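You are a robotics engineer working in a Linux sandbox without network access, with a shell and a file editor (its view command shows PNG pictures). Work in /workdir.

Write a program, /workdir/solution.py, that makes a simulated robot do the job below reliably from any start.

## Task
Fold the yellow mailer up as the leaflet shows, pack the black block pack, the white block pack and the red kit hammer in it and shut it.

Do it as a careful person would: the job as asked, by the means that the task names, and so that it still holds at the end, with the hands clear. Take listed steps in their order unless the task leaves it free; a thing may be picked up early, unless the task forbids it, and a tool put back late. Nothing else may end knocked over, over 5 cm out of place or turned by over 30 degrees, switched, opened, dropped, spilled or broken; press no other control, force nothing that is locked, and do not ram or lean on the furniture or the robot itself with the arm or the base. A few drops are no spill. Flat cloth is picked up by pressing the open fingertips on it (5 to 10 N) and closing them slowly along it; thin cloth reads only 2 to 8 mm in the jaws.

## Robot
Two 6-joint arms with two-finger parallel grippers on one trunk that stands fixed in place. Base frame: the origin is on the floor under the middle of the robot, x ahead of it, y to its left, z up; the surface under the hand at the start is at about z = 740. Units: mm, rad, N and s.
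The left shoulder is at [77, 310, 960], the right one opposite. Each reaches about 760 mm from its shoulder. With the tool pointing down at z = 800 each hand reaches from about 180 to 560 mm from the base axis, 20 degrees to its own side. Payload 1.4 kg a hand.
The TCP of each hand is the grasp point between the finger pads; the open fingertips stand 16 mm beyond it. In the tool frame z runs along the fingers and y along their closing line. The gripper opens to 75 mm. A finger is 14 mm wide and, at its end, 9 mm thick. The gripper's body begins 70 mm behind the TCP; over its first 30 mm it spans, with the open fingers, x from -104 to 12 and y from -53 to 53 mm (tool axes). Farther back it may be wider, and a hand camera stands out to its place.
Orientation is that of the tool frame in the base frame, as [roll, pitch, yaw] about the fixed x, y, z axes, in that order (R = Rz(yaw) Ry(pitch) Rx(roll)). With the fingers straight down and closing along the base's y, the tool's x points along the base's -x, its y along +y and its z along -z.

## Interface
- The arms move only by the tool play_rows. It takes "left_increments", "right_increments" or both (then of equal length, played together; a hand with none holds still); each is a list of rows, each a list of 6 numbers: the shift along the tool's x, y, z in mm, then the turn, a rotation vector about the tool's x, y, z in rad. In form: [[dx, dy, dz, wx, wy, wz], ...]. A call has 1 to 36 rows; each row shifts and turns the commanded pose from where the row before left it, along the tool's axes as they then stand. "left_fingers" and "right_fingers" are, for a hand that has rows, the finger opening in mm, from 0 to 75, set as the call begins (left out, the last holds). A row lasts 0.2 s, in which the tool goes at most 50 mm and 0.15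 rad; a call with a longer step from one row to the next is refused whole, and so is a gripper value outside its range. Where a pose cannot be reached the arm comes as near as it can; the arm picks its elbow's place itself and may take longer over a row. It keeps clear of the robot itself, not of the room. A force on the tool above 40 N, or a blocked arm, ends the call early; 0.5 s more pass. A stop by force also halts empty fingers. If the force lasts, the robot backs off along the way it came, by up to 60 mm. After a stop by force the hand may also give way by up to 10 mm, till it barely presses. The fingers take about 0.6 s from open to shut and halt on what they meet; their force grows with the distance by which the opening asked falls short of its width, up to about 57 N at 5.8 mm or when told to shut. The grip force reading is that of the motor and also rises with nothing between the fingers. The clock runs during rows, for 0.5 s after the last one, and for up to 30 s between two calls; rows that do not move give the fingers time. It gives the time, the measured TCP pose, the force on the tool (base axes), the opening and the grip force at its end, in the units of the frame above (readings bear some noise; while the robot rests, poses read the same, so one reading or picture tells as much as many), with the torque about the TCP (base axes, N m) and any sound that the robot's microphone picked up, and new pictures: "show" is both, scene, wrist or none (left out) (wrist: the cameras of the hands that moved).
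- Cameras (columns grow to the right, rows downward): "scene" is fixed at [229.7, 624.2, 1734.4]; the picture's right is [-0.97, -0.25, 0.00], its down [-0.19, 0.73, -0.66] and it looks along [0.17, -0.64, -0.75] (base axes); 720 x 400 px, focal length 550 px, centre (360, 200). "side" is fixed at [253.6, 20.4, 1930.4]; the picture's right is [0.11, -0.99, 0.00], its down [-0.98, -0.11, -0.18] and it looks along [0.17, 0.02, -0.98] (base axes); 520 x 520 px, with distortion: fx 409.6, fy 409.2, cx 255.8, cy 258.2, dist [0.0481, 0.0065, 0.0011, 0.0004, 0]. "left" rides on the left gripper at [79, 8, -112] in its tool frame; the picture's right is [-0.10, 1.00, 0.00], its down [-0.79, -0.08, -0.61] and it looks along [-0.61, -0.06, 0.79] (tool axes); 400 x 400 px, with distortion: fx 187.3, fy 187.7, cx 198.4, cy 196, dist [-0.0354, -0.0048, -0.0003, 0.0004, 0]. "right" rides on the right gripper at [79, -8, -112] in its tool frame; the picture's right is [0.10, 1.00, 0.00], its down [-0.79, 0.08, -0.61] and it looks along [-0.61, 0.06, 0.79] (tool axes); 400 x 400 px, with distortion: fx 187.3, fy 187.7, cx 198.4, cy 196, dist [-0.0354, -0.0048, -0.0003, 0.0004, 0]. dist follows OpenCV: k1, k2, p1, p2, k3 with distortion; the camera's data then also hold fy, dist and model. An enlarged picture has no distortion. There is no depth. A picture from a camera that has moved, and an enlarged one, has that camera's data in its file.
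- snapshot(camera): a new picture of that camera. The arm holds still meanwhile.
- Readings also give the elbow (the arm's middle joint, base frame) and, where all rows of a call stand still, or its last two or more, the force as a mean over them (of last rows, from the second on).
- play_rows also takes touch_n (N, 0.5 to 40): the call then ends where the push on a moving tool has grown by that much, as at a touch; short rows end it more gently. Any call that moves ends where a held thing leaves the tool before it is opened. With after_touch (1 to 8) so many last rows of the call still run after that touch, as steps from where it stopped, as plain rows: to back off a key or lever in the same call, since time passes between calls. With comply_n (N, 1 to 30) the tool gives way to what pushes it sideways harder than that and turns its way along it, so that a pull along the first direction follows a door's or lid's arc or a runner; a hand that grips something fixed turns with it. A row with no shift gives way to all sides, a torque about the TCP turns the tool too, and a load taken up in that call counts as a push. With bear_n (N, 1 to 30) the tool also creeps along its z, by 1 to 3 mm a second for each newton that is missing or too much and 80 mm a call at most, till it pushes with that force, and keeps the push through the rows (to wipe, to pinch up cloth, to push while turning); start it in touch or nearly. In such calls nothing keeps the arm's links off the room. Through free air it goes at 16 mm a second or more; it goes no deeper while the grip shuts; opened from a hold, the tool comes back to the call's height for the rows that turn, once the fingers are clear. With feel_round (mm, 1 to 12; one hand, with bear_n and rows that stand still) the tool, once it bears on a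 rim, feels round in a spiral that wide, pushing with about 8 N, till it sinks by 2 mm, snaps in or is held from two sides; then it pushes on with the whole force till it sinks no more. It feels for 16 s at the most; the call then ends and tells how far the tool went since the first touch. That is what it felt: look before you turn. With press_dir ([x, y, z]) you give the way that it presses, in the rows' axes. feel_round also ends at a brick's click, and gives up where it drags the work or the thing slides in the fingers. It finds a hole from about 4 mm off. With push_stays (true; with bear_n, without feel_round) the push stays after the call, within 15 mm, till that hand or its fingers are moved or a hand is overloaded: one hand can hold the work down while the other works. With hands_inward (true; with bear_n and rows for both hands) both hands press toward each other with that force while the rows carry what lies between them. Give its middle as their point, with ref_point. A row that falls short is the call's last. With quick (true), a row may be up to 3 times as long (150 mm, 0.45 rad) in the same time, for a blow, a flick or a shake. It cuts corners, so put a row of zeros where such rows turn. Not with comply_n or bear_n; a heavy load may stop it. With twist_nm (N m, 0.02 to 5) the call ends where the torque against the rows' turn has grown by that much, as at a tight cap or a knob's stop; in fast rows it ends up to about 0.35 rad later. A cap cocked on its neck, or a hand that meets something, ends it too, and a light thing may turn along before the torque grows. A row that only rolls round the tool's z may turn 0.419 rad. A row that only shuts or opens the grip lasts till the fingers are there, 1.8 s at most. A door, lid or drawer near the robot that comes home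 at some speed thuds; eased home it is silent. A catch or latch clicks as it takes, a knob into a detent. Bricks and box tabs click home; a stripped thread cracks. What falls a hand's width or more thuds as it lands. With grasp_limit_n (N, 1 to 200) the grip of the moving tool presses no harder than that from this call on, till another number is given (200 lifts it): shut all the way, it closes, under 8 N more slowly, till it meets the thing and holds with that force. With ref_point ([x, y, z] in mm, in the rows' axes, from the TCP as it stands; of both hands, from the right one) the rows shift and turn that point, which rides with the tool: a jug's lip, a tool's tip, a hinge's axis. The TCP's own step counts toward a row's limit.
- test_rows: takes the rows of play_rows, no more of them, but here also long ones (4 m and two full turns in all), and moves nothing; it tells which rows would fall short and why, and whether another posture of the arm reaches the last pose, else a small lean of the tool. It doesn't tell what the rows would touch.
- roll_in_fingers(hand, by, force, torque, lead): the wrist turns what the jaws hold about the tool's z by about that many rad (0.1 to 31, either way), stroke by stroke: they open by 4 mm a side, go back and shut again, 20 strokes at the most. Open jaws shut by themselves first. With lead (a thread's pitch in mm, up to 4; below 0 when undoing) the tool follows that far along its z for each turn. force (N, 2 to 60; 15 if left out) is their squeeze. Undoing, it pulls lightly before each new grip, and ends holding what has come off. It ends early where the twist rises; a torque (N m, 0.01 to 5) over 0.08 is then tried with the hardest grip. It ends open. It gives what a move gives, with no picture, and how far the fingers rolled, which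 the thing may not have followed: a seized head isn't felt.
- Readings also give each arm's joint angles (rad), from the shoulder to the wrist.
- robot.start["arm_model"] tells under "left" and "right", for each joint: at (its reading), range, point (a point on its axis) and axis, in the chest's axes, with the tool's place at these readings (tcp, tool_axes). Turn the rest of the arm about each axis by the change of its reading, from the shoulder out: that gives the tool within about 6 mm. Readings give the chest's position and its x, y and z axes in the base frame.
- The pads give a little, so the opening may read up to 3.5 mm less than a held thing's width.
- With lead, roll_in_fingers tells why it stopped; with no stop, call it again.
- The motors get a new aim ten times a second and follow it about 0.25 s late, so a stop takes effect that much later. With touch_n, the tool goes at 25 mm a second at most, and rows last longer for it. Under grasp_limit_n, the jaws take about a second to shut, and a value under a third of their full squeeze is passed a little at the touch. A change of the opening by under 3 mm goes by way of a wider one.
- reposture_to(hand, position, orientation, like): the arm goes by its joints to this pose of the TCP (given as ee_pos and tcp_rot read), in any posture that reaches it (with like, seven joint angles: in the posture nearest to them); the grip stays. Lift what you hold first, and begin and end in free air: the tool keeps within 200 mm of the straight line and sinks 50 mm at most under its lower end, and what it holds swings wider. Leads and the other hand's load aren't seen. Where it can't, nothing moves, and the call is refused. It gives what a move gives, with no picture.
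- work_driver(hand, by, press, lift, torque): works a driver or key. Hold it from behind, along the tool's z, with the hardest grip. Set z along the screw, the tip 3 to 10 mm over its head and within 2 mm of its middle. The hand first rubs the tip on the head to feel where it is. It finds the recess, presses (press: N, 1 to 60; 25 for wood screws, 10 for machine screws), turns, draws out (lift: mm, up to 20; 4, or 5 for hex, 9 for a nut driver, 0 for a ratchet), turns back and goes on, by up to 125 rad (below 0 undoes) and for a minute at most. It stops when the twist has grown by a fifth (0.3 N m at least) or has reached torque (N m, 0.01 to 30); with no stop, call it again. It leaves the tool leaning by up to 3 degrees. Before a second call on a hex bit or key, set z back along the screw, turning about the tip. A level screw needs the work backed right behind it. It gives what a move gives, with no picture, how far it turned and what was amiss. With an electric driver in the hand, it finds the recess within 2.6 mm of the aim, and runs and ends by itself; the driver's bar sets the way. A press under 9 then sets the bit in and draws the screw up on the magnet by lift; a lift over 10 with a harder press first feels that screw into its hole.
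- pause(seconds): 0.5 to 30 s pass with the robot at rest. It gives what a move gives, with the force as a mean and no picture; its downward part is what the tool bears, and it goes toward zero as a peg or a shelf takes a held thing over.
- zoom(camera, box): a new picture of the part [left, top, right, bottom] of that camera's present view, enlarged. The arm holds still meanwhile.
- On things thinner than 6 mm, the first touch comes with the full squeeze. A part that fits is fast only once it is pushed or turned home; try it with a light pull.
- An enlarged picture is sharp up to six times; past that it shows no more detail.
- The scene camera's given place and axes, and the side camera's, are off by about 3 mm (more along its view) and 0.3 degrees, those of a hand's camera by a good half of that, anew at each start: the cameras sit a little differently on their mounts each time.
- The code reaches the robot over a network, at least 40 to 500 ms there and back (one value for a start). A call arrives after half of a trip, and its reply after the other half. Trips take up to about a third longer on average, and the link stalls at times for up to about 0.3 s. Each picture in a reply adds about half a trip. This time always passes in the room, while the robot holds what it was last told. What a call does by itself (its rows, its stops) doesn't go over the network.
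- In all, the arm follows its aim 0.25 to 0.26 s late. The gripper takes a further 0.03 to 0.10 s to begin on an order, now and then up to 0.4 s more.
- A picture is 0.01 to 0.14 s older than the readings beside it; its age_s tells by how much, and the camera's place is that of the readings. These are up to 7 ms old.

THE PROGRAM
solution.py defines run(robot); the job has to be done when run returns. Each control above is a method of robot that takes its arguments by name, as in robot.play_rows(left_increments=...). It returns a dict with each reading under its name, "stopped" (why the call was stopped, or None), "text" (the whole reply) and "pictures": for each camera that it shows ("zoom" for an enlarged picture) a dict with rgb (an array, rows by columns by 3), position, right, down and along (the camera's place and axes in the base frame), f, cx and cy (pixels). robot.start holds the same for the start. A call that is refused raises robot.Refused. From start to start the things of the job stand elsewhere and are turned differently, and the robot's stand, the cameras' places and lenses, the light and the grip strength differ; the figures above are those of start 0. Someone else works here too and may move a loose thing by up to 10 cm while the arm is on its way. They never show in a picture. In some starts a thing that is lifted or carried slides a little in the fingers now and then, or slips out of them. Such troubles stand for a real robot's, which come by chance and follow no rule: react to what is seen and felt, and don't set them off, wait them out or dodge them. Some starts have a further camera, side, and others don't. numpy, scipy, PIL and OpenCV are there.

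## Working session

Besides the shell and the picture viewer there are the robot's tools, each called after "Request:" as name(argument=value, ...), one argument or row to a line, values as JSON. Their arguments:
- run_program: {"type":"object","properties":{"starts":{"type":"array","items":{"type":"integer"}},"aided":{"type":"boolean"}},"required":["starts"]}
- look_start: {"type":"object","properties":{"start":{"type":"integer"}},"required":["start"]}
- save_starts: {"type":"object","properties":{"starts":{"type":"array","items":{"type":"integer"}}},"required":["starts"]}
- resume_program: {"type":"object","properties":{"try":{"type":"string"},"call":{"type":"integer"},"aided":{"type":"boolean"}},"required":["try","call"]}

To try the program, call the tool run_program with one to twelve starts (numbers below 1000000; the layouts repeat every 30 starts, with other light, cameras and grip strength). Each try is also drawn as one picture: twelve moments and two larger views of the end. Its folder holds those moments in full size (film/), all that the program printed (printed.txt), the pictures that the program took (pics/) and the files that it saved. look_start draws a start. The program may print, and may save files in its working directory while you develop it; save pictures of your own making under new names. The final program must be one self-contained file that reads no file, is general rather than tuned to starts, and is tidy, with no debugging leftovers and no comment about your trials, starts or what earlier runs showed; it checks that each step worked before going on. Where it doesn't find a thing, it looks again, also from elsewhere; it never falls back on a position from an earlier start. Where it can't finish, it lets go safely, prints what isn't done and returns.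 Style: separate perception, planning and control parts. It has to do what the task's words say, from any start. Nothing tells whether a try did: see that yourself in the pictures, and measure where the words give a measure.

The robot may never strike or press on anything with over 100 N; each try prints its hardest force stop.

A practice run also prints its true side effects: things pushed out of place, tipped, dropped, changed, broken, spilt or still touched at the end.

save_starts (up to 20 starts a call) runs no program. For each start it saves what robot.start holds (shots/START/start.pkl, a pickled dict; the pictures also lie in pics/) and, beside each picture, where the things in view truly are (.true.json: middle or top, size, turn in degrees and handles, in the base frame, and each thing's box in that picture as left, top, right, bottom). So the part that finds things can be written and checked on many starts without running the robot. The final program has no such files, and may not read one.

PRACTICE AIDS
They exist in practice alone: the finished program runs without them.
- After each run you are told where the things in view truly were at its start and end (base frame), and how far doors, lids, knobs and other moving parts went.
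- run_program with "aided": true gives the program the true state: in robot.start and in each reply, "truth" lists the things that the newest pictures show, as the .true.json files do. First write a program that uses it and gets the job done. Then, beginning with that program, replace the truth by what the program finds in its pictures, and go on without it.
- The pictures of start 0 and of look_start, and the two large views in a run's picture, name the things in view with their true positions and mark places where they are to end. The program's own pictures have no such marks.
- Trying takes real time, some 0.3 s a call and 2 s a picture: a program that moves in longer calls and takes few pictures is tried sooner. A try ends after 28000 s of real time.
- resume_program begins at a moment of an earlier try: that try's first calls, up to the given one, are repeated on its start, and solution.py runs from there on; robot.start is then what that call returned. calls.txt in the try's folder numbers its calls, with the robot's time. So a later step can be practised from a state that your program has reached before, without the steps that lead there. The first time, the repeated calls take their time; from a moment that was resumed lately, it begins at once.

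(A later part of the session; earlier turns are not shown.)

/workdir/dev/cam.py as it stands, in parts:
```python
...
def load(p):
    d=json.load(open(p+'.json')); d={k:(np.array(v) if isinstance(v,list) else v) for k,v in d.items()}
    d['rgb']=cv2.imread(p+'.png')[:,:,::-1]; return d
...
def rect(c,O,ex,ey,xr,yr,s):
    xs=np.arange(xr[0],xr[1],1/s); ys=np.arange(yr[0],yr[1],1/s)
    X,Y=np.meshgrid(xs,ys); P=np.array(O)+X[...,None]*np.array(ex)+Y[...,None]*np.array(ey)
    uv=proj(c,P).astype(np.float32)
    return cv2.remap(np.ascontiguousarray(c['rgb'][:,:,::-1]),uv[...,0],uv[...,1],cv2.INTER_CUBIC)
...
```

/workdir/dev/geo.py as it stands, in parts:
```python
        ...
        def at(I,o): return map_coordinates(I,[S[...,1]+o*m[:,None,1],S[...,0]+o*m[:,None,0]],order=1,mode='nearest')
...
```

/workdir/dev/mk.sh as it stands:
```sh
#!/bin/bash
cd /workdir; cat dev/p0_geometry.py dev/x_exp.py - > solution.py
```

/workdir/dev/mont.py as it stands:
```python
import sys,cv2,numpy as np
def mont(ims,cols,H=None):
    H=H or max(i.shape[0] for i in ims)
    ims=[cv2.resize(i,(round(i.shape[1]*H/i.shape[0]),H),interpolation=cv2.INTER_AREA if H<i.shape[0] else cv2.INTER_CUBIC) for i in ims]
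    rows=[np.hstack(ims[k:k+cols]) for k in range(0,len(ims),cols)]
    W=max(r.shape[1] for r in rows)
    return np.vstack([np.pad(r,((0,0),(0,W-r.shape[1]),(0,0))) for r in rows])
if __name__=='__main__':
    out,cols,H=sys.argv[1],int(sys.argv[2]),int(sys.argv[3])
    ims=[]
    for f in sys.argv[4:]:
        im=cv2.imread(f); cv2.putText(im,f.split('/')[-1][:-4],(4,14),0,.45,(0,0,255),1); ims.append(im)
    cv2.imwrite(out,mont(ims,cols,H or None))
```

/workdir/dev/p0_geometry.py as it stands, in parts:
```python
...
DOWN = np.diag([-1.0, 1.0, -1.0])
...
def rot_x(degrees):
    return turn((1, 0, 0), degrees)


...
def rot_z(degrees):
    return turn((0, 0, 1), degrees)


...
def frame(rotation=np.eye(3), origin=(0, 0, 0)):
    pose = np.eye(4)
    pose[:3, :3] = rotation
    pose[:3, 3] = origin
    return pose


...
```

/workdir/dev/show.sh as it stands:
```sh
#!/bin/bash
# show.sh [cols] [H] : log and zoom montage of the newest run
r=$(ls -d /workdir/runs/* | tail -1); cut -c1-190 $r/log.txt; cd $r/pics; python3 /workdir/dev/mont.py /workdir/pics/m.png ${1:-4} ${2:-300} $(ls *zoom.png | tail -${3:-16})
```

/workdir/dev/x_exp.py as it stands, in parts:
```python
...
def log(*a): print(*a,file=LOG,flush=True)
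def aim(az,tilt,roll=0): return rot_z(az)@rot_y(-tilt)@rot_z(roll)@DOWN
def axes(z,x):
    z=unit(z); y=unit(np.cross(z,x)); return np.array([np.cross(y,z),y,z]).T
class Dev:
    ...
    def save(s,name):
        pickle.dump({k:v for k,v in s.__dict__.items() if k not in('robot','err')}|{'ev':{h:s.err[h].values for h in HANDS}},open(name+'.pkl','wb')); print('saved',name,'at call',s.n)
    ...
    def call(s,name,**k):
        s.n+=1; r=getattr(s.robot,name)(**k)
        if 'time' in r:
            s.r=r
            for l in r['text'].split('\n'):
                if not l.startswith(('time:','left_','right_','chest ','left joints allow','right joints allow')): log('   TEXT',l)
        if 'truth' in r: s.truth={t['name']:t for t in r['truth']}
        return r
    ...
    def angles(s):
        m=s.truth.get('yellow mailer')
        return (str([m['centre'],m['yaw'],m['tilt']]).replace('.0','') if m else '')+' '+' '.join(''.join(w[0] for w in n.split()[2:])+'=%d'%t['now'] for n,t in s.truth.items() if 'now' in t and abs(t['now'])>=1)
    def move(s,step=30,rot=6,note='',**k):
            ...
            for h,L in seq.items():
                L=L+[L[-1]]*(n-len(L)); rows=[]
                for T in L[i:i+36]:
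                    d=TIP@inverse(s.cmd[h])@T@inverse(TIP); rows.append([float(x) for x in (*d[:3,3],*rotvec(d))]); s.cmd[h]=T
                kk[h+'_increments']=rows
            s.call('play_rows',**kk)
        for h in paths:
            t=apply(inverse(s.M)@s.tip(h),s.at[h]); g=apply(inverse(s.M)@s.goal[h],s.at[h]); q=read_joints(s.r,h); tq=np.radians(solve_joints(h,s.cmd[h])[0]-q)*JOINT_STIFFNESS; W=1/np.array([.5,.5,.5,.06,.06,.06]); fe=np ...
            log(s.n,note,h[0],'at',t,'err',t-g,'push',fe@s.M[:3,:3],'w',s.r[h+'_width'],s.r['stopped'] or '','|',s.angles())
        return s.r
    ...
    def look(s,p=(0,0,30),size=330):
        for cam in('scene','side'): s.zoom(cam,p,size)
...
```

View /workdir/start0/pics/000_side.png

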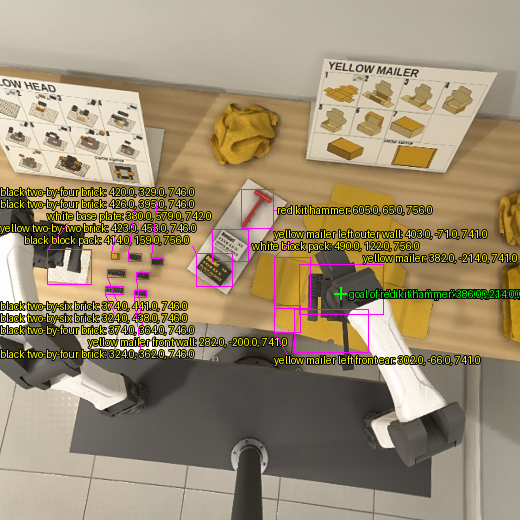

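View /workdir/start0/pics/000_scene.png

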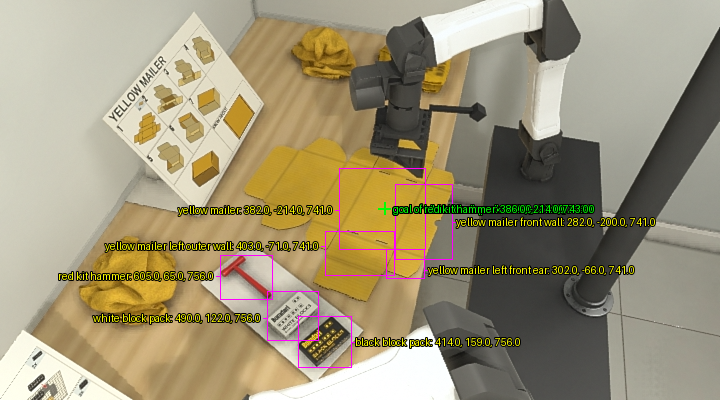

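```bash
cd /workdir; cat > /tmp/a.py <<'E'
import sys; sys.path.insert(0,'dev')
import cam,json,numpy as np,cv2,mont
ims=[]
for s in range(20):
    c=cam.load(f'shots/{s}/pics/000_side'); t=json.load(open(f'shots/{s}/pics/000_side.true.json'))
    im=cam.rect(c,(0,0,741),(0,-1,0),(-1,0,0),(-450,750),(-850,-100),0.32)
    for x in (200,300,400): cv2.line(im,(0,int((850-x)*.32)),(8,int((850-x)*.32)),(0,0,255),1)
    cv2.line(im,(144,230),(144,240),(0,0,255),1)
    cv2.putText(im,str(s),(4,14),0,.5,(0,0,255),1); ims.append(im)
cv2.imwrite('pics/m.png',mont.mont(ims,4))
E
python3 /tmp/a.py
```

```text
(no output)
```

View /workdir/pics/m.png

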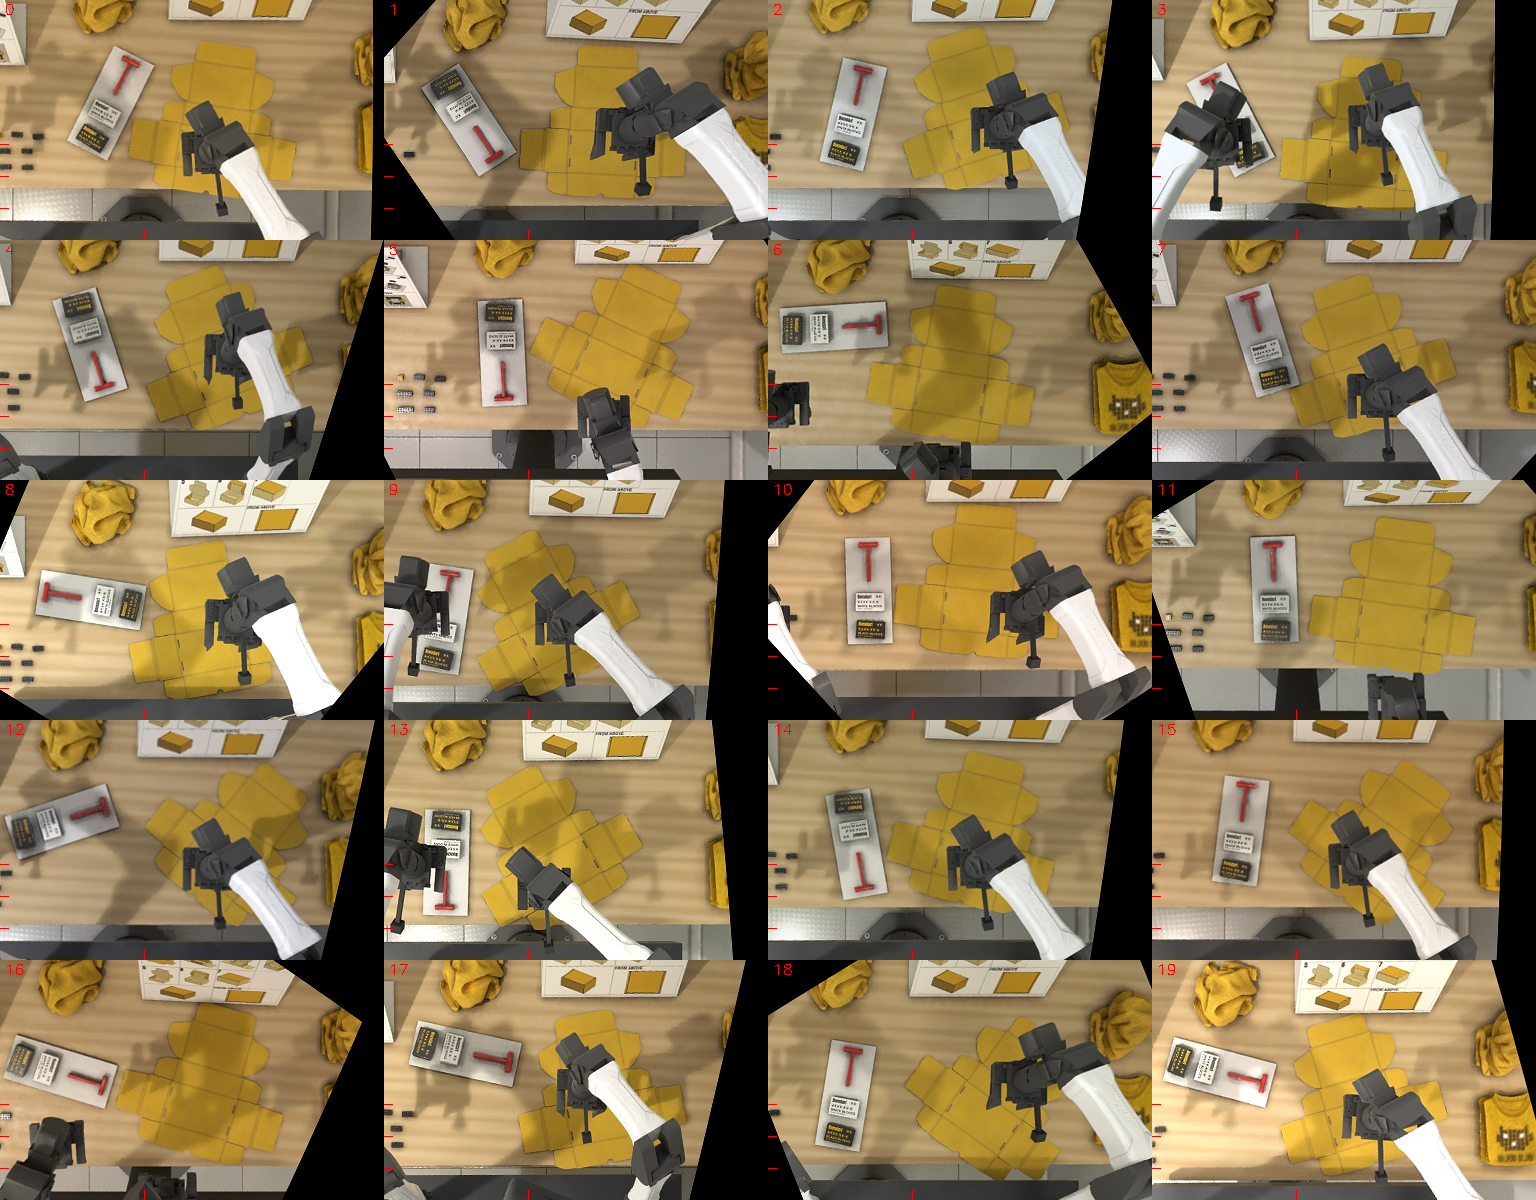

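```bash
cd /workdir; dev/mk.sh <<'E'
def run(robot):
    d=Dev(robot); d.load('005_start0/cal')
    RR=aim(70,35,0)
    d.move(right=[frame(RR,(25,-70,120)),frame(RR,(25,-60,20)),frame(RR,(25,-60,4)),(frame(RR,(25,-60,4)),(0,0,-8))],step=15,note='press',right_fingers=0)
    d.move(right=[(frame(RR,(-5,-60,4)),(-4,0,-8)),(frame(RR,(-5,-60,4)),(0,0,-8))],step=5,note='drag')
    t=d.truth['yellow mailer']; M=frame(rot_z(t['yaw']+90),[*t['centre'][:2],740]); d.M=M
    d.at['left']=np.array([0,37.5,0])
    def P(u,z,t): 
        R=axes((np.sin(np.radians(t)),0,-np.cos(np.radians(t))),(0,1,0)); return frame(R,(u,30,z))@frame(origin=(0,-37.5*np.sign(-R[0,1]),0))
    R=P(0,0,20); log(R); d.at['left']=np.array([0,37.5*np.sign(-R[0,1]),0])
    d.move(left=[P(-150,120,20),P(-148,20,20)],left_fingers=75)
    d.move(left=[P(-146,-10,20)],step=6,note='down')
    d.save('pre')
    def arc(a0,a1,t0,t1,f=1.):
        W=[]
        for a,t in zip(np.linspace(a0,a1,8),np.linspace(t0,t1,8)):
            e=np.array([-66.5-71*np.cos(np.radians(a)),1.4+71*np.sin(np.radians(a))]); dep=15+a/4
            W.append((P(e[0]+dep*np.sin(np.radians(t)),e[1]-dep*np.cos(np.radians(t)),t),(f,0,0)))
        return W
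    d.move(left=arc(0,1,20,20,3),note='in')
    d.move(left=arc(0,20,20,25,3),note='20')
    d.move(left=arc(20,45,25,25,1),note='45')
    d.look((-66,0,30),300)
    d.move(left=[P(-160,25,25)],note='free',step=10); d.call('pause',seconds=3); log(d.angles())
    d.move(left=arc(30,90,25,15,1),note='90')
    d.look((-66,0,30),300)
    d.move(left=[P(-120,40,15)],note='free',step=10); d.call('pause',seconds=3); log(d.angles())
    d.call('pause',seconds=20); log(d.angles())
    d.look((-66,0,30),300)
    d.save('up')
E
```

```text
(no output)
```

Request:
resume_program(
  try="005_start0",
  call=26,
  aided=true,
)

```text
start 0: the program ran to its end; ended at 119 s after 19 calls; force stops 0; side effects: kitbox is still touched; picture: runs/013_start0/film.png
truly, at the start (base frame, mm): yellow mailer middle [382.0, -214.0, 741.0], turned -98.0 degrees; black block pack middle [414.0, 159.0, 756.0], turned -121.0 degrees; yellow mailer inside top [386.0, -214.0, 743.0], turned -98.0 degrees; white block pack middle [490.0, 122.0, 756.0], turned -118.0 degrees; red kit hammer middle [605.0, 65.0, 756.0], turned -26.0 degrees; black two-by-six brick middle [374.0, 441.0, 746.0], turned -91.0 degrees; black two-by-six brick middle [324.0, 438.0, 746.0], turned 92.0 degrees; yellow two-by-two brick middle [423.0, 453.0, 746.0], turned 95.0 degrees; white base plate middle [380.0, 579.0, 742.0], turned -88.0 degrees; black two-by-four brick middle [426.0, 395.0, 746.0], turned 86.0 degrees; yellow mailer front wall middle [282.0, -200.0, 741.0], turned to 0.0 degrees (shut 90.0, open 0.0); black two-by-four brick middle [374.0, 364.0, 746.0], turned 88.0 degrees; black two-by-four brick middle [324.0, 362.0, 746.0], turned -90.0 degrees; yellow mailer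 left front ear middle [302.0, -66.0, 741.0], turned to -0.0 degrees (shut 90.0, open 0.0); yellow mailer left outer wall middle [403.0, -71.0, 741.0], turned to 0.0 degrees (shut 90.0, open 0.0); black two-by-four brick middle [420.0, 329.0, 746.0], turned -88.0 degrees
truly, at the end (base frame, mm): yellow mailer middle [373.0, -210.0, 741.0], turned -103.0 degrees; black block pack middle [414.0, 159.0, 756.0], turned -121.0 degrees; yellow mailer inside top [377.0, -211.0, 743.0], turned -103.0 degrees; white block pack middle [490.0, 122.0, 756.0], turned -118.0 degrees; red kit hammer middle [605.0, 65.0, 756.0], turned -26.0 degrees; yellow mailer front wall middle [274.0, -186.0, 742.0], turned to 0.3 degrees (shut 90.0, open 0.0); yellow mailer right outer wall middle [340.0, -350.0, 742.0], turned to 0.1 degrees (shut 90.0, open 0.0); yellow mailer right back ear middle [440.0, -365.0, 742.0], turned to 0.0 degrees (shut 90.0, open 0.0); yellow mailer back wall middle [473.0, -234.0, 741.0], turned to 0.0 degrees (shut 90.0, open 0.0); yellow mailer right wall top middle [331.0, -388.0, 742.0], turned to 0.0 degrees (shut 90.0, open 0.0); yellow mailer right front ear middle [244.0, -318.0, 742.0], turned to 0.0 degrees (shut 90.0, open 0.0); yellow mailer left front ear middle [307.0, -55.0, 742.0], turned to 0.0 degrees (shut 90.0, open 0.0); yellow mailer right inner wall middle [322.0, -425.0, 742.0], turned to 0.0 degrees (shut 90.0, open 0.0); yellow mailer right lid wing middle [542.0, -378.0, 742.0], turned to 0.0 degrees (shut 90.0, open 0.0); yellow mailer left outer wall middle [407.0, -70.0, 742.0], turned to 0.0 degrees (shut 90.0, open 0.0); yellow mailer lid middle [570.0, -257.0, 742.0], turned to -0.0 degrees (shut 90.0, open 0.0)
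truly, parts that move: yellow mailer front wall turns from 90 (shut) to 0 (open) degrees: 0 at the start, 0 to 12.9 on the way, 0.3 at the end; yellow mailer left front ear turns from 90 (shut) to 0 (open) degrees: -0 at the start, -0 to -0 on the way, 0 at the end; yellow mailer left outer wall turns from 90 (shut) to 0 (open) degrees: 0 at the start, 0 to 0 on the way, 0 at the end; yellow mailer right inner wall turns from 90 (shut) to 0 (open) degrees: 0 at the start, 0 to 0 on the way, 0 at the end; yellow mailer right wall top turns from 90 (shut) to 0 (open) degrees: 0 at the start, 0 to 0 on the way, 0 at the end; yellow mailer right outer wall turns from 90 (shut) to 0 (open) degrees: 0 at the start, 0 to 0.2 on the way, 0.1 at the end; yellow mailer right front ear turns from 90 (shut) to 0 (open) degrees: -0 at the start, -0 to -0 on the way, 0 at the end; yellow mailer right back ear turns from 90 (shut) to 0 (open) degrees: 0 at the start, 0 to 0 on the way, 0 at the end
saved pre at call 30
saved up at call 45
```

```bash
cd /workdir; dev/show.sh 2 330
```

```text
27 press r at [ 27.  -61.2   6.7] err [ 2.  -1.2  2.7] push [  0.8   1.1 -10.4] w 0.0  | [[382, -214, 741], -98, 0] 
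28 drag r at [  2.5 -63.4   6.8] err [ 7.5 -3.4  2.8] push [ 0.1  1.2 -9.8] w 0.0  | [[365, -211, 741], -99, 0] 
[[ 0.   0.9  0.3 35.2]
 [ 1.   0.   0.  30. ]
 [ 0.   0.3 -0.9 12.8]
 [ 0.   0.   0.   1. ]]
   ARMGAP  9
29  l at [-147.1   30.5   22.8] err [0.9 0.5 2.8] push [ 0.2  0.2 -0.6] w 75.0  | [[365, -211, 741], -99, 0] 
   ARMGAP down 22
30 down l at [-144.8   25.8   -1.4] err [ 1.2 -4.2  8.6] push [ 0.6  0.4 -2.4] w 75.0  | [[365, -211, 741], -99, 0] 
   ARMGAP in 0
31 in l at [-129.9   31.4   -9. ] err [2.3 1.4 2.7] push [ 2.2 -0.4 -0.8] w 75.0  | [[366, -211, 741], -100, 0] 
   ARMGAP 20 0
32 20 l at [-122.3   38.2   -1. ] err [ 2.5  8.2 -8.6] push [ 2.3 -0.9  2.3] w 75.0  | [[371, -210, 742], -102, 0] fw=5
   ARMGAP 45 5
33 45 l at [-118.9   42.7   14.8] err [-13.2  12.7 -13.1] push [ 2.  -1.4  2.4] w 75.0  | [[374, -210, 743], -103, 1] fw=12 bw=1
   ARMGAP free 12
   TEXT left hand out of reach, approached as far as the arm can: row 5 (row 5: the arm would meet the robot's body; short by 5.0 mm and 0.0 rad)
36 free l at [-143.3   30.    21.7] err [16.7 -0.  -3.3] push [-0.8 -0.9  1.6] w 75.0  | [[373, -210, 741], -103, 0] 
[[373, -210, 741], -103, 0] 
   MARGIN 90 left -24 [-65.4  82.  -76.2 -14.2  12.4 -34.6]
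   ARMGAP 90 -23
   TEXT left hand out of reach, approached as far as the arm can: row 4 (row 4: the arm would meet the other arm; short by 8.0 mm and 0.017 rad)
38 90 l at [-100.8   32.2   28.9] err [-44.    2.2  -7.3] push [-7.5  4.6  1.4] w 74.6  | [[373, -210, 741], -103, 0] 
   MARGIN free left -19 [-66.1  81.9 -76.2 -13.9  12.6 -33.8]
   ARMGAP free -20
41 free l at [-142.4    9.3   25.3] err [-22.4 -20.7 -14.7] push [-7.1  3.   3.6] w 75.0  | [[373, -210, 741], -103, 0] 
[[373, -210, 741], -103, 0] 
[[373, -210, 741], -103, 0] 
```

View /workdir/pics/m.png

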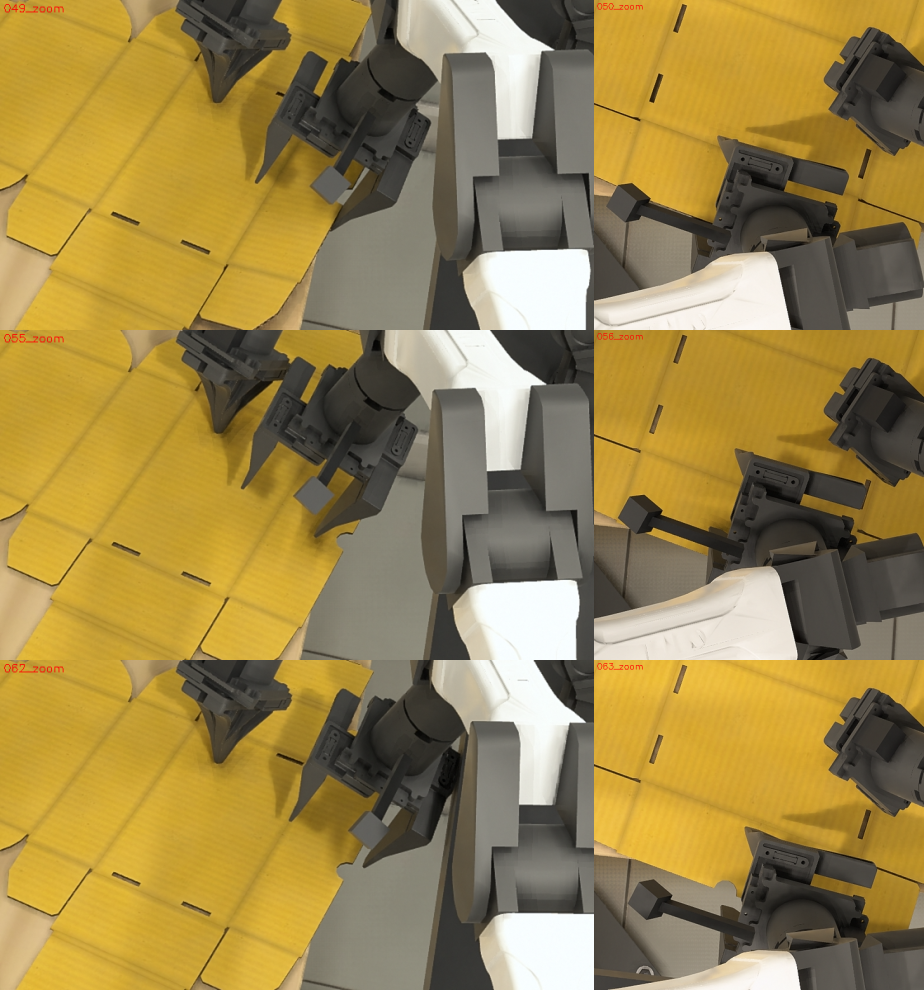

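```bash
cd /workdir; dev/mk.sh <<'E'
def run(robot):
    d=Dev(robot); d.load('008_start0/held')
    RL=aim(-45,40,0); RL2=aim(-40,45,0)
    d.move(left=[frame(RL,(0,42,5)),frame(RL,(0,42,40)),frame(RL2,(95,80,30)),frame(RL2,(95,80,4)),(frame(RL2,(95,80,4)),(0,0,-10))],step=8,note='press')
    d.at['right']=np.array([0,-37.5,0])
    RR=rot_x(3)@DOWN
    def P(v,z,R=RR): return frame(R,(95,v,z))@frame(origin=(0,37.5,0))
    d.move(right=[P(-200,120),P(-180,30),P(-174,12)],right_fingers=75)
    d.move(right=[P(-174,3),(P(-174,3),(0,0,-1.5))],step=4,note='down')
    f=8
    d.move(right=[(P(-167.5,3),(0,f,-1))]*2,step=3,note='in')
    d.save('in')
    def arc(a0,a1,f0,f1,up=1.5,low=0):
        W=[]; n=max(2,int((a1-a0)/7)+1)
        for a,f in zip(np.linspace(a0,a1,n),np.linspace(f0,f1,n)):
            c,s=np.cos(np.radians(a)),np.sin(np.radians(a)); W.append((P(-106-61.5*c,61.5*s+3-low),(0,f,up)))
        return W
    d.move(right=arc(7,21,8,7),step=12,note='arc')
    d.move(right=arc(28,45,6,3,0),step=12,note='arc')
    d.look((95,-110,40),200)
    def free(z):
        d.move(right=[P(-185,z)],note='free',step=10); log(d.angles()); d.call('pause',seconds=3); log(d.angles())
    free(40)
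    d.save('e45')
E
```

```text
(no output)
```

Request:
resume_program(
  try="008_start0",
  call=28,
  aided=true,
)

```text
start 0: the program ran to its end; ended at 92 s after 10 calls; force stops 0; side effects: kitbox back is still touched; picture: runs/014_start0/film.png
truly, at the start (base frame, mm): yellow mailer middle [382.0, -214.0, 741.0], turned -98.0 degrees; black block pack middle [414.0, 159.0, 756.0], turned -121.0 degrees; yellow mailer inside top [386.0, -214.0, 743.0], turned -98.0 degrees; white block pack middle [490.0, 122.0, 756.0], turned -118.0 degrees; red kit hammer middle [605.0, 65.0, 756.0], turned -26.0 degrees; black two-by-six brick middle [374.0, 441.0, 746.0], turned -91.0 degrees; black two-by-six brick middle [324.0, 438.0, 746.0], turned 92.0 degrees; yellow two-by-two brick middle [423.0, 453.0, 746.0], turned 95.0 degrees; white base plate middle [380.0, 579.0, 742.0], turned -88.0 degrees; black two-by-four brick middle [426.0, 395.0, 746.0], turned 86.0 degrees; yellow mailer front wall middle [282.0, -200.0, 741.0], turned to 0.0 degrees (shut 90.0, open 0.0); black two-by-four brick middle [374.0, 364.0, 746.0], turned 88.0 degrees; black two-by-four brick middle [324.0, 362.0, 746.0], turned -90.0 degrees; yellow mailer left front ear middle [302.0, -66.0, 741.0], turned to -0.0 degrees (shut 90.0, open 0.0); yellow mailer left outer wall middle [403.0, -71.0, 741.0], turned to 0.0 degrees (shut 90.0, open 0.0); black two-by-four brick middle [420.0, 329.0, 746.0], turned -88.0 degrees
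truly, at the end (base frame, mm): yellow mailer middle [383.0, -214.0, 742.0], turned -98.0 degrees; black block pack middle [414.0, 159.0, 756.0], turned -121.0 degrees; yellow mailer inside top [387.0, -214.0, 743.0], turned -98.0 degrees; white block pack middle [490.0, 122.0, 756.0], turned -118.0 degrees; red kit hammer middle [605.0, 65.0, 756.0], turned -26.0 degrees; yellow mailer left back ear middle [501.0, -94.0, 742.0], turned to 0.0 degrees (shut 90.0, open 0.0); yellow mailer right back ear middle [463.0, -361.0, 745.0], turned to 6.2 degrees (shut 90.0, open 0.0); yellow mailer back wall middle [484.0, -228.0, 741.0], turned to 0.0 degrees (shut 90.0, open 0.0); yellow mailer left outer wall middle [403.0, -71.0, 742.0], turned to 0.0 degrees (shut 90.0, open 0.0); yellow mailer right outer wall middle [362.0, -356.0, 742.0], turned to -0.0 degrees (shut 90.0, open 0.0); yellow mailer right wall top middle [357.0, -395.0, 742.0], turned to -0.0 degrees (shut 90.0, open 0.0); yellow mailer right lid wing middle [567.0, -365.0, 742.0], turned to 0.0 degrees (shut 90.0, open 0.0); yellow mailer left lid wing middle [601.0, -119.0, 742.0], turned to 0.0 degrees (shut 90.0, open 0.0); yellow mailer left wall top middle [408.0, -32.0, 742.0], turned to -0.0 degrees (shut 90.0, open 0.0); yellow mailer right inner wall middle [352.0, -432.0, 742.0], turned to -0.0 degrees (shut 90.0, open 0.0); yellow mailer lid middle [583.0, -242.0, 741.0], turned to 0.0 degrees (shut 90.0, open 0.0)
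truly, parts that move: yellow mailer front wall turns from 90 (shut) to 0 (open) degrees: 0 at the start, 0 to 0 on the way, 0 at the end; yellow mailer left front ear turns from 90 (shut) to 0 (open) degrees: -0 at the start, -0 to -0 on the way, 0 at the end; yellow mailer left outer wall turns from 90 (shut) to 0 (open) degrees: 0 at the start, 0 to 0 on the way, 0 at the end; yellow mailer right inner wall turns from 90 (shut) to 0 (open) degrees: 0 at the start, 0 to 0 on the way, -0 at the end; yellow mailer right wall top turns from 90 (shut) to 0 (open) degrees: 0 at the start, 0 to 0 on the way, -0 at the end; yellow mailer right outer wall turns from 90 (shut) to 0 (open) degrees: 0 at the start, 0 to 0 on the way, -0 at the end; yellow mailer right front ear turns from 90 (shut) to 0 (open) degrees: -0 at the start, -0 to -0 on the way, 0 at the end; yellow mailer right back ear turns from 90 (shut) to 0 (open) degrees: 0 at the start, 0 to 25 on the way, 6.2 at the end
saved in at call 32
saved e45 at call 38
```

```bash
cd /workdir; dev/show.sh 2 330
```

```text
29 press l at [90.8 84.1  2.9] err [-4.2  4.1 -1.1] push [  1.   -0.9 -11.4] w 0.0  | [[382, -214, 742], -98, 0] 
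30  r at [  97.  -175.    15.4] err [ 2.  -1.   3.4] push [-0.3 -0.2 -1.1] w 75.1  | [[382, -214, 742], -98, 0] 
31 down r at [  95.6 -173.5    1.7] err [ 0.6  0.5 -1.3] push [ 0.3 -0.2 -1.3] w 75.1  | [[382, -214, 742], -98, 0] 
32 in r at [  95.2 -165.1    1.3] err [ 0.2  2.4 -1.7] push [ 0.3  6.9 -0.5] w 75.1  | [[383, -214, 742], -98, 0] 
33 arc r at [  95.9 -159.5   28.6] err [0.9 4.  3.6] push [-0.1  6.   0. ] w 75.1  | [[383, -214, 742], -98, 0] rbe=25
34 arc r at [  93.2 -134.4   41.3] err [-1.8 15.1 -5.2] push [0.4 0.  1.6] w 75.1  | [[383, -214, 742], -98, 0] rbe=6
37 free r at [  97.4 -183.    40.9] err [2.4 2.  0.9] push [ 0.1 -0.4 -0.6] w 75.1  | [[383, -214, 742], -98, 0] rbe=6
[[383, -214, 742], -98, 0] rbe=6
[[383, -214, 742], -98, 0] rbe=6
```

```bash
cd /workdir; dev/mk.sh <<'E'
def run(robot):
    d=Dev(robot); d.load('014_start0/e45')
    def P(v,z,t=3): return frame(rot_x(t)@DOWN,(95,v,z))@frame(origin=(0,37.5,0))
    d.move(right=[P(-174,12)])
    d.move(right=[P(-174,3),(P(-174,3),(0,0,-1.5))],step=4,note='down')
    d.move(right=[(P(-167.5,3),(0,7,-1))]*2,step=3,note='in')
    def E(a,t,dep,f,up=0):
        c,s=np.cos(np.radians(a)),np.sin(np.radians(a)); return (P(-106-61.5*c+dep*np.sin(np.radians(t)),61.5*s+3-dep*np.cos(np.radians(t)),t),(0,f,up))
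    d.move(right=[E(12,8,7,7,1),E(20,16,8,6,1),E(28,24,10,4),E(36,30,14,3),E(45,30,18,2)],step=12,note='arc')
    d.look((95,-110,40),200)
    def free(W):
        d.move(right=W,note='free',step=10); d.call('pause',seconds=3); log(d.angles())
    free([P(-150,20,25),P(-180,10,25)])
    d.move(right=[P(-150,8,25),P(-130,25,20),P(-110,40,10)],step=6,note='90')
    d.look((95,-110,40),200)
    free([P(-130,25,20),P(-170,10,20)])
    d.move(right=[P(-130,20,20),P(-110,40,10),P(-85,40,-10)],step=6,note='120')
    free([P(-110,40,10),P(-130,25,20),P(-170,10,20)])
    d.save('e120')
    d.call('pause',seconds=30); log(d.angles())
    d.look((95,-110,40),200)
E
```

```text
(no output)
```

Request:
resume_program(
  try="014_start0",
  call=38,
  aided=true,
)

```text
start 0: the program ran to its end; ended at 156 s after 19 calls; force stops 0; side effects: kitbox back is still touched; picture: runs/015_start0/film.png
truly, at the start (base frame, mm): yellow mailer middle [382.0, -214.0, 741.0], turned -98.0 degrees; black block pack middle [414.0, 159.0, 756.0], turned -121.0 degrees; yellow mailer inside top [386.0, -214.0, 743.0], turned -98.0 degrees; white block pack middle [490.0, 122.0, 756.0], turned -118.0 degrees; red kit hammer middle [605.0, 65.0, 756.0], turned -26.0 degrees; black two-by-six brick middle [374.0, 441.0, 746.0], turned -91.0 degrees; black two-by-six brick middle [324.0, 438.0, 746.0], turned 92.0 degrees; yellow two-by-two brick middle [423.0, 453.0, 746.0], turned 95.0 degrees; white base plate middle [380.0, 579.0, 742.0], turned -88.0 degrees; black two-by-four brick middle [426.0, 395.0, 746.0], turned 86.0 degrees; yellow mailer front wall middle [282.0, -200.0, 741.0], turned to 0.0 degrees (shut 90.0, open 0.0); black two-by-four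 brick middle [374.0, 364.0, 746.0], turned 88.0 degrees; black two-by-four brick middle [324.0, 362.0, 746.0], turned -90.0 degrees; yellow mailer left front ear middle [302.0, -66.0, 741.0], turned to -0.0 degrees (shut 90.0, open 0.0); yellow mailer left outer wall middle [403.0, -71.0, 741.0], turned to 0.0 degrees (shut 90.0, open 0.0); black two-by-four brick middle [420.0, 329.0, 746.0], turned -88.0 degrees
truly, at the end (base frame, mm): yellow mailer middle [382.0, -187.0, 741.0], turned -97.0 degrees; black block pack middle [416.0, 167.0, 756.0], turned -122.0 degrees; yellow mailer inside top [386.0, -187.0, 743.0], turned -97.0 degrees; white block pack middle [491.0, 128.0, 756.0], turned -119.0 degrees; red kit hammer middle [605.0, 70.0, 756.0], turned -28.0 degrees; yellow mailer right back ear middle [465.0, -333.0, 741.0], turned to 0.0 degrees (shut 90.0, open 0.0); yellow mailer back wall middle [484.0, -199.0, 741.0], turned to -0.0 degrees (shut 90.0, open 0.0); yellow mailer left back ear middle [499.0, -65.0, 742.0], turned to 0.3 degrees (shut 90.0, open 0.0); yellow mailer right wall top middle [360.0, -368.0, 742.0], turned to -0.0 degrees (shut 90.0, open 0.0); yellow mailer right outer wall middle [364.0, -329.0, 742.0], turned to 0.0 degrees (shut 90.0, open 0.0); yellow mailer right lid wing middle [569.0, -335.0, 742.0], turned to 0.0 degrees (shut 90.0, open 0.0); yellow mailer right inner wall middle [355.0, -406.0, 742.0], turned to -0.0 degrees (shut 90.0, open 0.0); yellow mailer left outer wall middle [400.0, -44.0, 742.0], turned to 0.0 degrees (shut 90.0, open 0.0); yellow mailer left lid wing middle [599.0, -89.0, 742.0], turned to 0.2 degrees (shut 90.0, open 0.0); yellow mailer lid middle [583.0, -212.0, 741.0], turned to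 0.0 degrees (shut 90.0, open 0.0); yellow mailer left wall top middle [405.0, -5.0, 742.0], turned to -0.0 degrees (shut 90.0, open 0.0)
truly, parts that move: yellow mailer front wall turns from 90 (shut) to 0 (open) degrees: 0 at the start, 0 to 0 on the way, 0 at the end; yellow mailer left front ear turns from 90 (shut) to 0 (open) degrees: -0 at the start, -0 to -0 on the way, 0 at the end; yellow mailer left outer wall turns from 90 (shut) to 0 (open) degrees: 0 at the start, 0 to 0 on the way, 0 at the end; yellow mailer right inner wall turns from 90 (shut) to 0 (open) degrees: 0 at the start, 0 to 0 on the way, -0 at the end; yellow mailer right wall top turns from 90 (shut) to 0 (open) degrees: 0 at the start, 0 to 0 on the way, -0 at the end; yellow mailer right outer wall turns from 90 (shut) to 0 (open) degrees: 0 at the start, 0 to 0 on the way, 0 at the end; yellow mailer right front ear turns from 90 (shut) to 0 (open) degrees: -0 at the start, -0 to -0 on the way, 0 at the end; yellow mailer right back ear turns from 90 (shut) to 0 (open) degrees: 0 at the start, 0 to 0.8 on the way, 0 at the end
saved e120 at call 54
```

```bash
cd /workdir; dev/show.sh 2 300
```

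```text
   TEXT stops so far: 1
39  r at [  98.8 -173.4   15.5] err [3.8 0.6 3.5] push [ 0.2 -0.4 -1.7] w 75.1  | [[383, -191, 742], -97, 0] 
   TEXT stops so far: 1
40 down r at [  96.7 -173.8    3.8] err [1.7 0.2 0.8] push [-0.1 -0.2 -1.8] w 75.1  | [[383, -191, 742], -97, 0] 
   TEXT stops so far: 1
41 in r at [  94.7 -143.5    2.2] err [-0.3 24.  -0.8] push [ 0.   2.7 -1.4] w 75.1  | [[383, -191, 742], -97, 0] 
   TEXT stops so far: 1
42 arc r at [  94.4 -130.    32.3] err [-0.6 10.5  1.4] push [ 0.3  0.1 -0.1] w 75.1  | [[382, -187, 742], -97, 0] 
   TEXT stops so far: 1
45 free r at [  96.3 -178.2   11.8] err [1.3 1.8 1.8] push [-0.2  0.1 -0.4] w 75.1  | [[382, -187, 742], -97, 0] 
   TEXT stops so far: 1
[[382, -187, 742], -97, 0] 
   TEXT stops so far: 1
47 90 r at [  95.6 -111.9   37.3] err [ 0.6 -1.9 -2.7] push [0.1 0.1 0.9] w 75.1  | [[382, -187, 742], -97, 0] 
   TEXT stops so far: 1
50 free r at [  96.5 -169.8   13.3] err [1.5 0.2 3.3] push [ 0.1  0.5 -1.3] w 75.1  | [[382, -187, 742], -97, 0] 
   TEXT stops so far: 1
[[382, -187, 742], -97, 0] 
   TEXT stops so far: 1
52 120 r at [ 95.2 -85.2  43.5] err [ 0.2 -0.2  3.5] push [ 0.  -0.2 -1.2] w 75.1  | [[382, -187, 741], -97, 0] 
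   TEXT stops so far: 1
53 free r at [  96.3 -167.2   12.5] err [1.3 2.8 2.5] push [ 0.   0.2 -0.9] w 75.1  | [[382, -187, 741], -97, 0] 
   TEXT stops so far: 1
[[382, -187, 741], -97, 0] 
   TEXT stops so far: 1
[[382, -187, 741], -97, 0] 
```

View /workdir/pics/m.png

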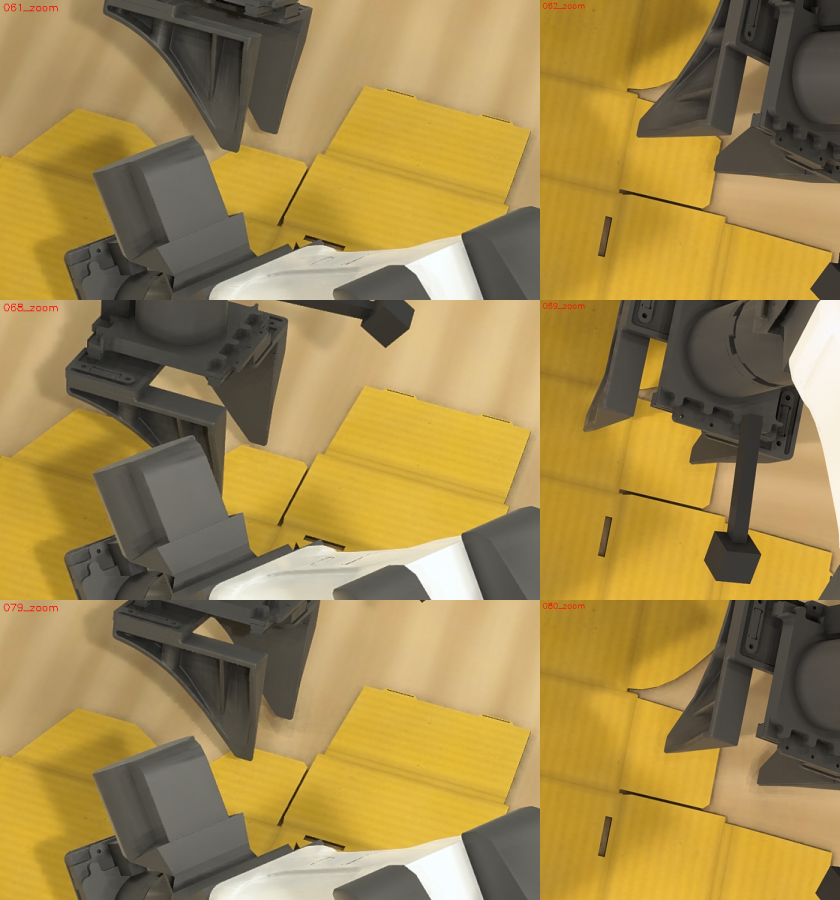

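```bash
cd /workdir; ls runs/015_start0 runs/014_start0; cut -c1-150 runs/014_start0/calls.txt | sed -n 24,40p; echo; cut -c1-150 runs/015_start0/calls.txt | sed -n 24,42p
```

```text
runs/014_start0:
calls.txt
e45.pkl
film
film.png
in.pkl
log.txt
pics
printed.txt
solution.py

runs/015_start0:
calls.txt
e120.pkl
film
film.png
log.txt
pics
printed.txt
solution.py
24 55.5 s play_rows
25 55.6 s snapshot
26 62.1 s play_rows
27 66.1 s play_rows
28 68.7 s play_rows
29 76.8 s play_rows
30 79.7 s play_rows
31 81.2 s play_rows
32 83.2 s play_rows
33 84.7 s play_rows
34 86.5 s play_rows
35 86.7 s zoom
36 86.9 s zoom
37 88.4 s play_rows
38 92.0 s pause

24 55.5 s play_rows
25 55.6 s snapshot
26 62.1 s play_rows
27 66.1 s play_rows
28 68.7 s play_rows
29 77.2 s play_rows
30 80.0 s play_rows
31 81.4 s play_rows
32 83.5 s play_rows
33 84.9 s play_rows
34 86.7 s play_rows
35 86.9 s zoom
36 87.1 s zoom
37 88.6 s play_rows
38 92.1 s pause
39 93.2 s play_rows
40 94.6 s play_rows
41 96.5 s play_rows
42 98.8 s play_rows
```

View /workdir/runs/015_start0/film.png

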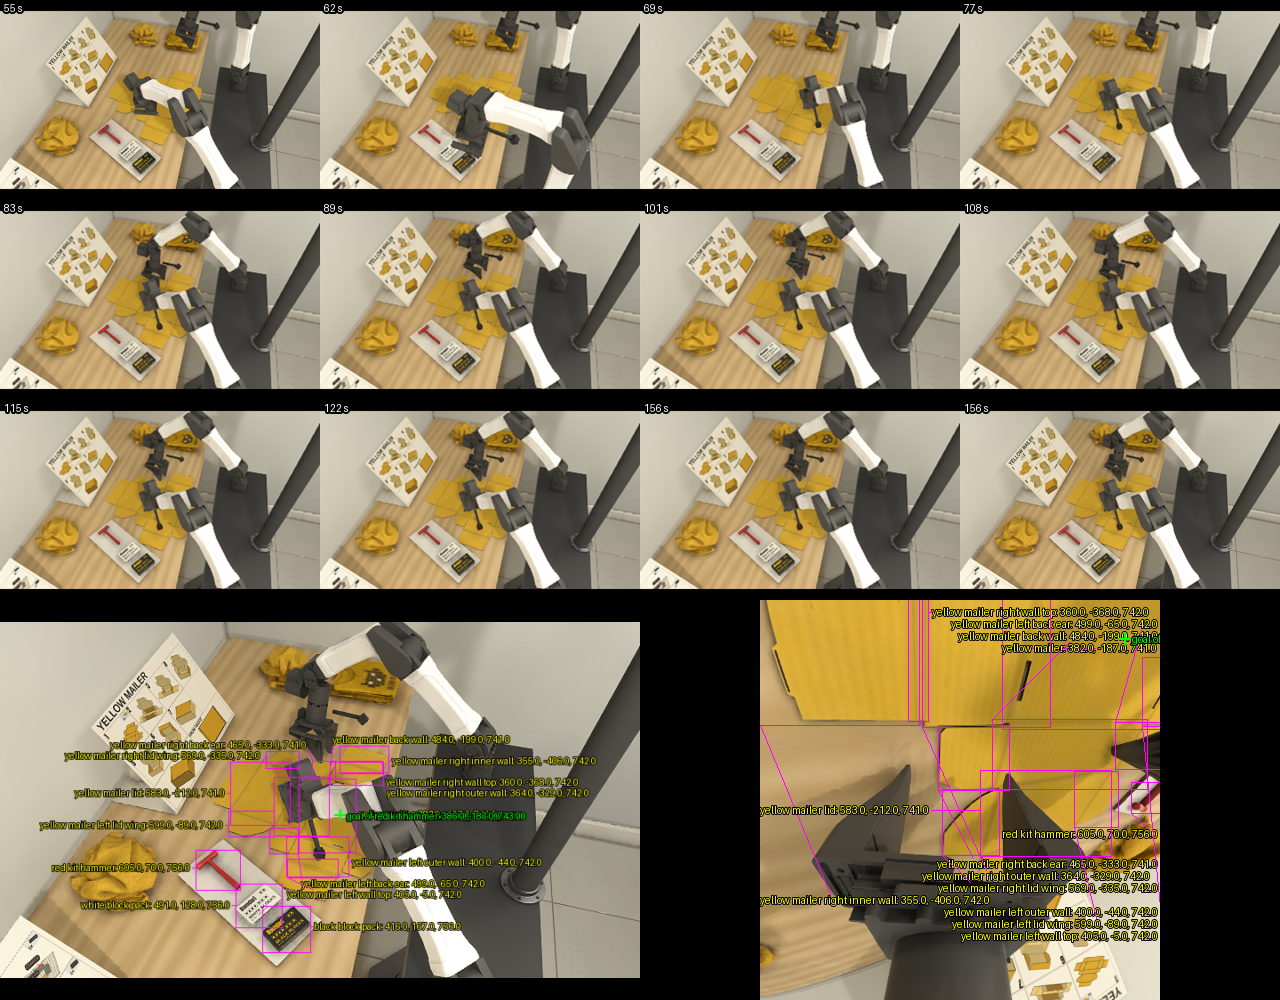

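```bash
cd /workdir; cat runs/015_start0/printed.txt | head; ls runs/015_start0/pics | head -50 | tr '\n' ' '; ls runs/015_start0/film
```

```text
saved e120 at call 54
061_zoom.json 061_zoom.png 062_zoom.json 062_zoom.png 068_zoom.json 068_zoom.png 069_zoom.json 069_zoom.png 079_zoom.json 079_zoom.png 080_zoom.json 080_zoom.png 00_55s.png
01_62s.png
02_69s.png
03_77s.png
04_83s.png
05_89s.png
06_101s.png
07_108s.png
08_115s.png
09_122s.png
10_156s.png
11_156s.png
```

```bash
cd /workdir; sed -i "s/'push',fe@s.M\[:3,:3\],'w'/'push',fe@s.M[:3,:3],'F',round(np.linalg.norm(s.r[h+'_wrist_force'])),'w'/" dev/x_exp.py; dev/mk.sh <<'E'
def run(robot):
    d=Dev(robot); d.load('008_start0/held')
    RL=aim(-45,40,0); RL2=aim(-40,45,0)
    d.move(left=[frame(RL,(0,42,5)),frame(RL,(0,42,40)),frame(RL2,(95,80,30)),frame(RL2,(95,80,10))],step=8,note='over')
    d.move(left=[frame(RL2,(95,80,4)),(frame(RL2,(95,80,4)),(0,0,-10))],step=3,note='press')
    d.at['right']=np.array([0,-37.5,0])
    def P(v,z,t=3): return frame(rot_x(t)@DOWN,(95,v,z))@frame(origin=(0,37.5,0))
    d.move(right=[P(-200,120),P(-180,30),P(-174,12)],right_fingers=75)
    d.move(right=[P(-174,3),(P(-174,3),(0,0,-1.5))],step=4,note='down')
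    d.move(right=[(P(-167.5,3),(0,8,-1))]*2,step=3,note='in')
    def E(a,t,dep,f,up=0):
        c,s=np.cos(np.radians(a)),np.sin(np.radians(a)); return (P(-106-61.5*c+dep*np.sin(np.radians(t)),61.5*s+3-dep*np.cos(np.radians(t)),t),(0,f,up))
    d.move(right=[E(7,3,1,8,1.5),E(14,10,2,8,1),E(21,18,5,7,0),E(28,26,10,5),E(36,32,14,3),E(45,32,18,2)],step=12,rot=8,note='arc')
    d.look((95,-110,40),200)
    def free(W):
        d.move(right=W,note='free',step=10); d.call('pause',seconds=3); log(d.angles())
    if d.truth['yellow mailer right back ear']['now']<30: return
    d.move(right=[P(-130,25,20),P(-110,40,10)],step=6,note='90')
    d.look((95,-110,40),200)
    free([P(-130,25,20),P(-170,10,20)])
    d.move(right=[P(-130,20,20),P(-110,40,10),P(-85,40,-10)],step=6,note='120')
    free([P(-110,40,10),P(-130,25,20),P(-170,10,20)])
    d.save('e120')
    d.call('pause',seconds=30); log(d.angles())
    d.look((95,-110,40),200)
E
```

```text
(no output)
```

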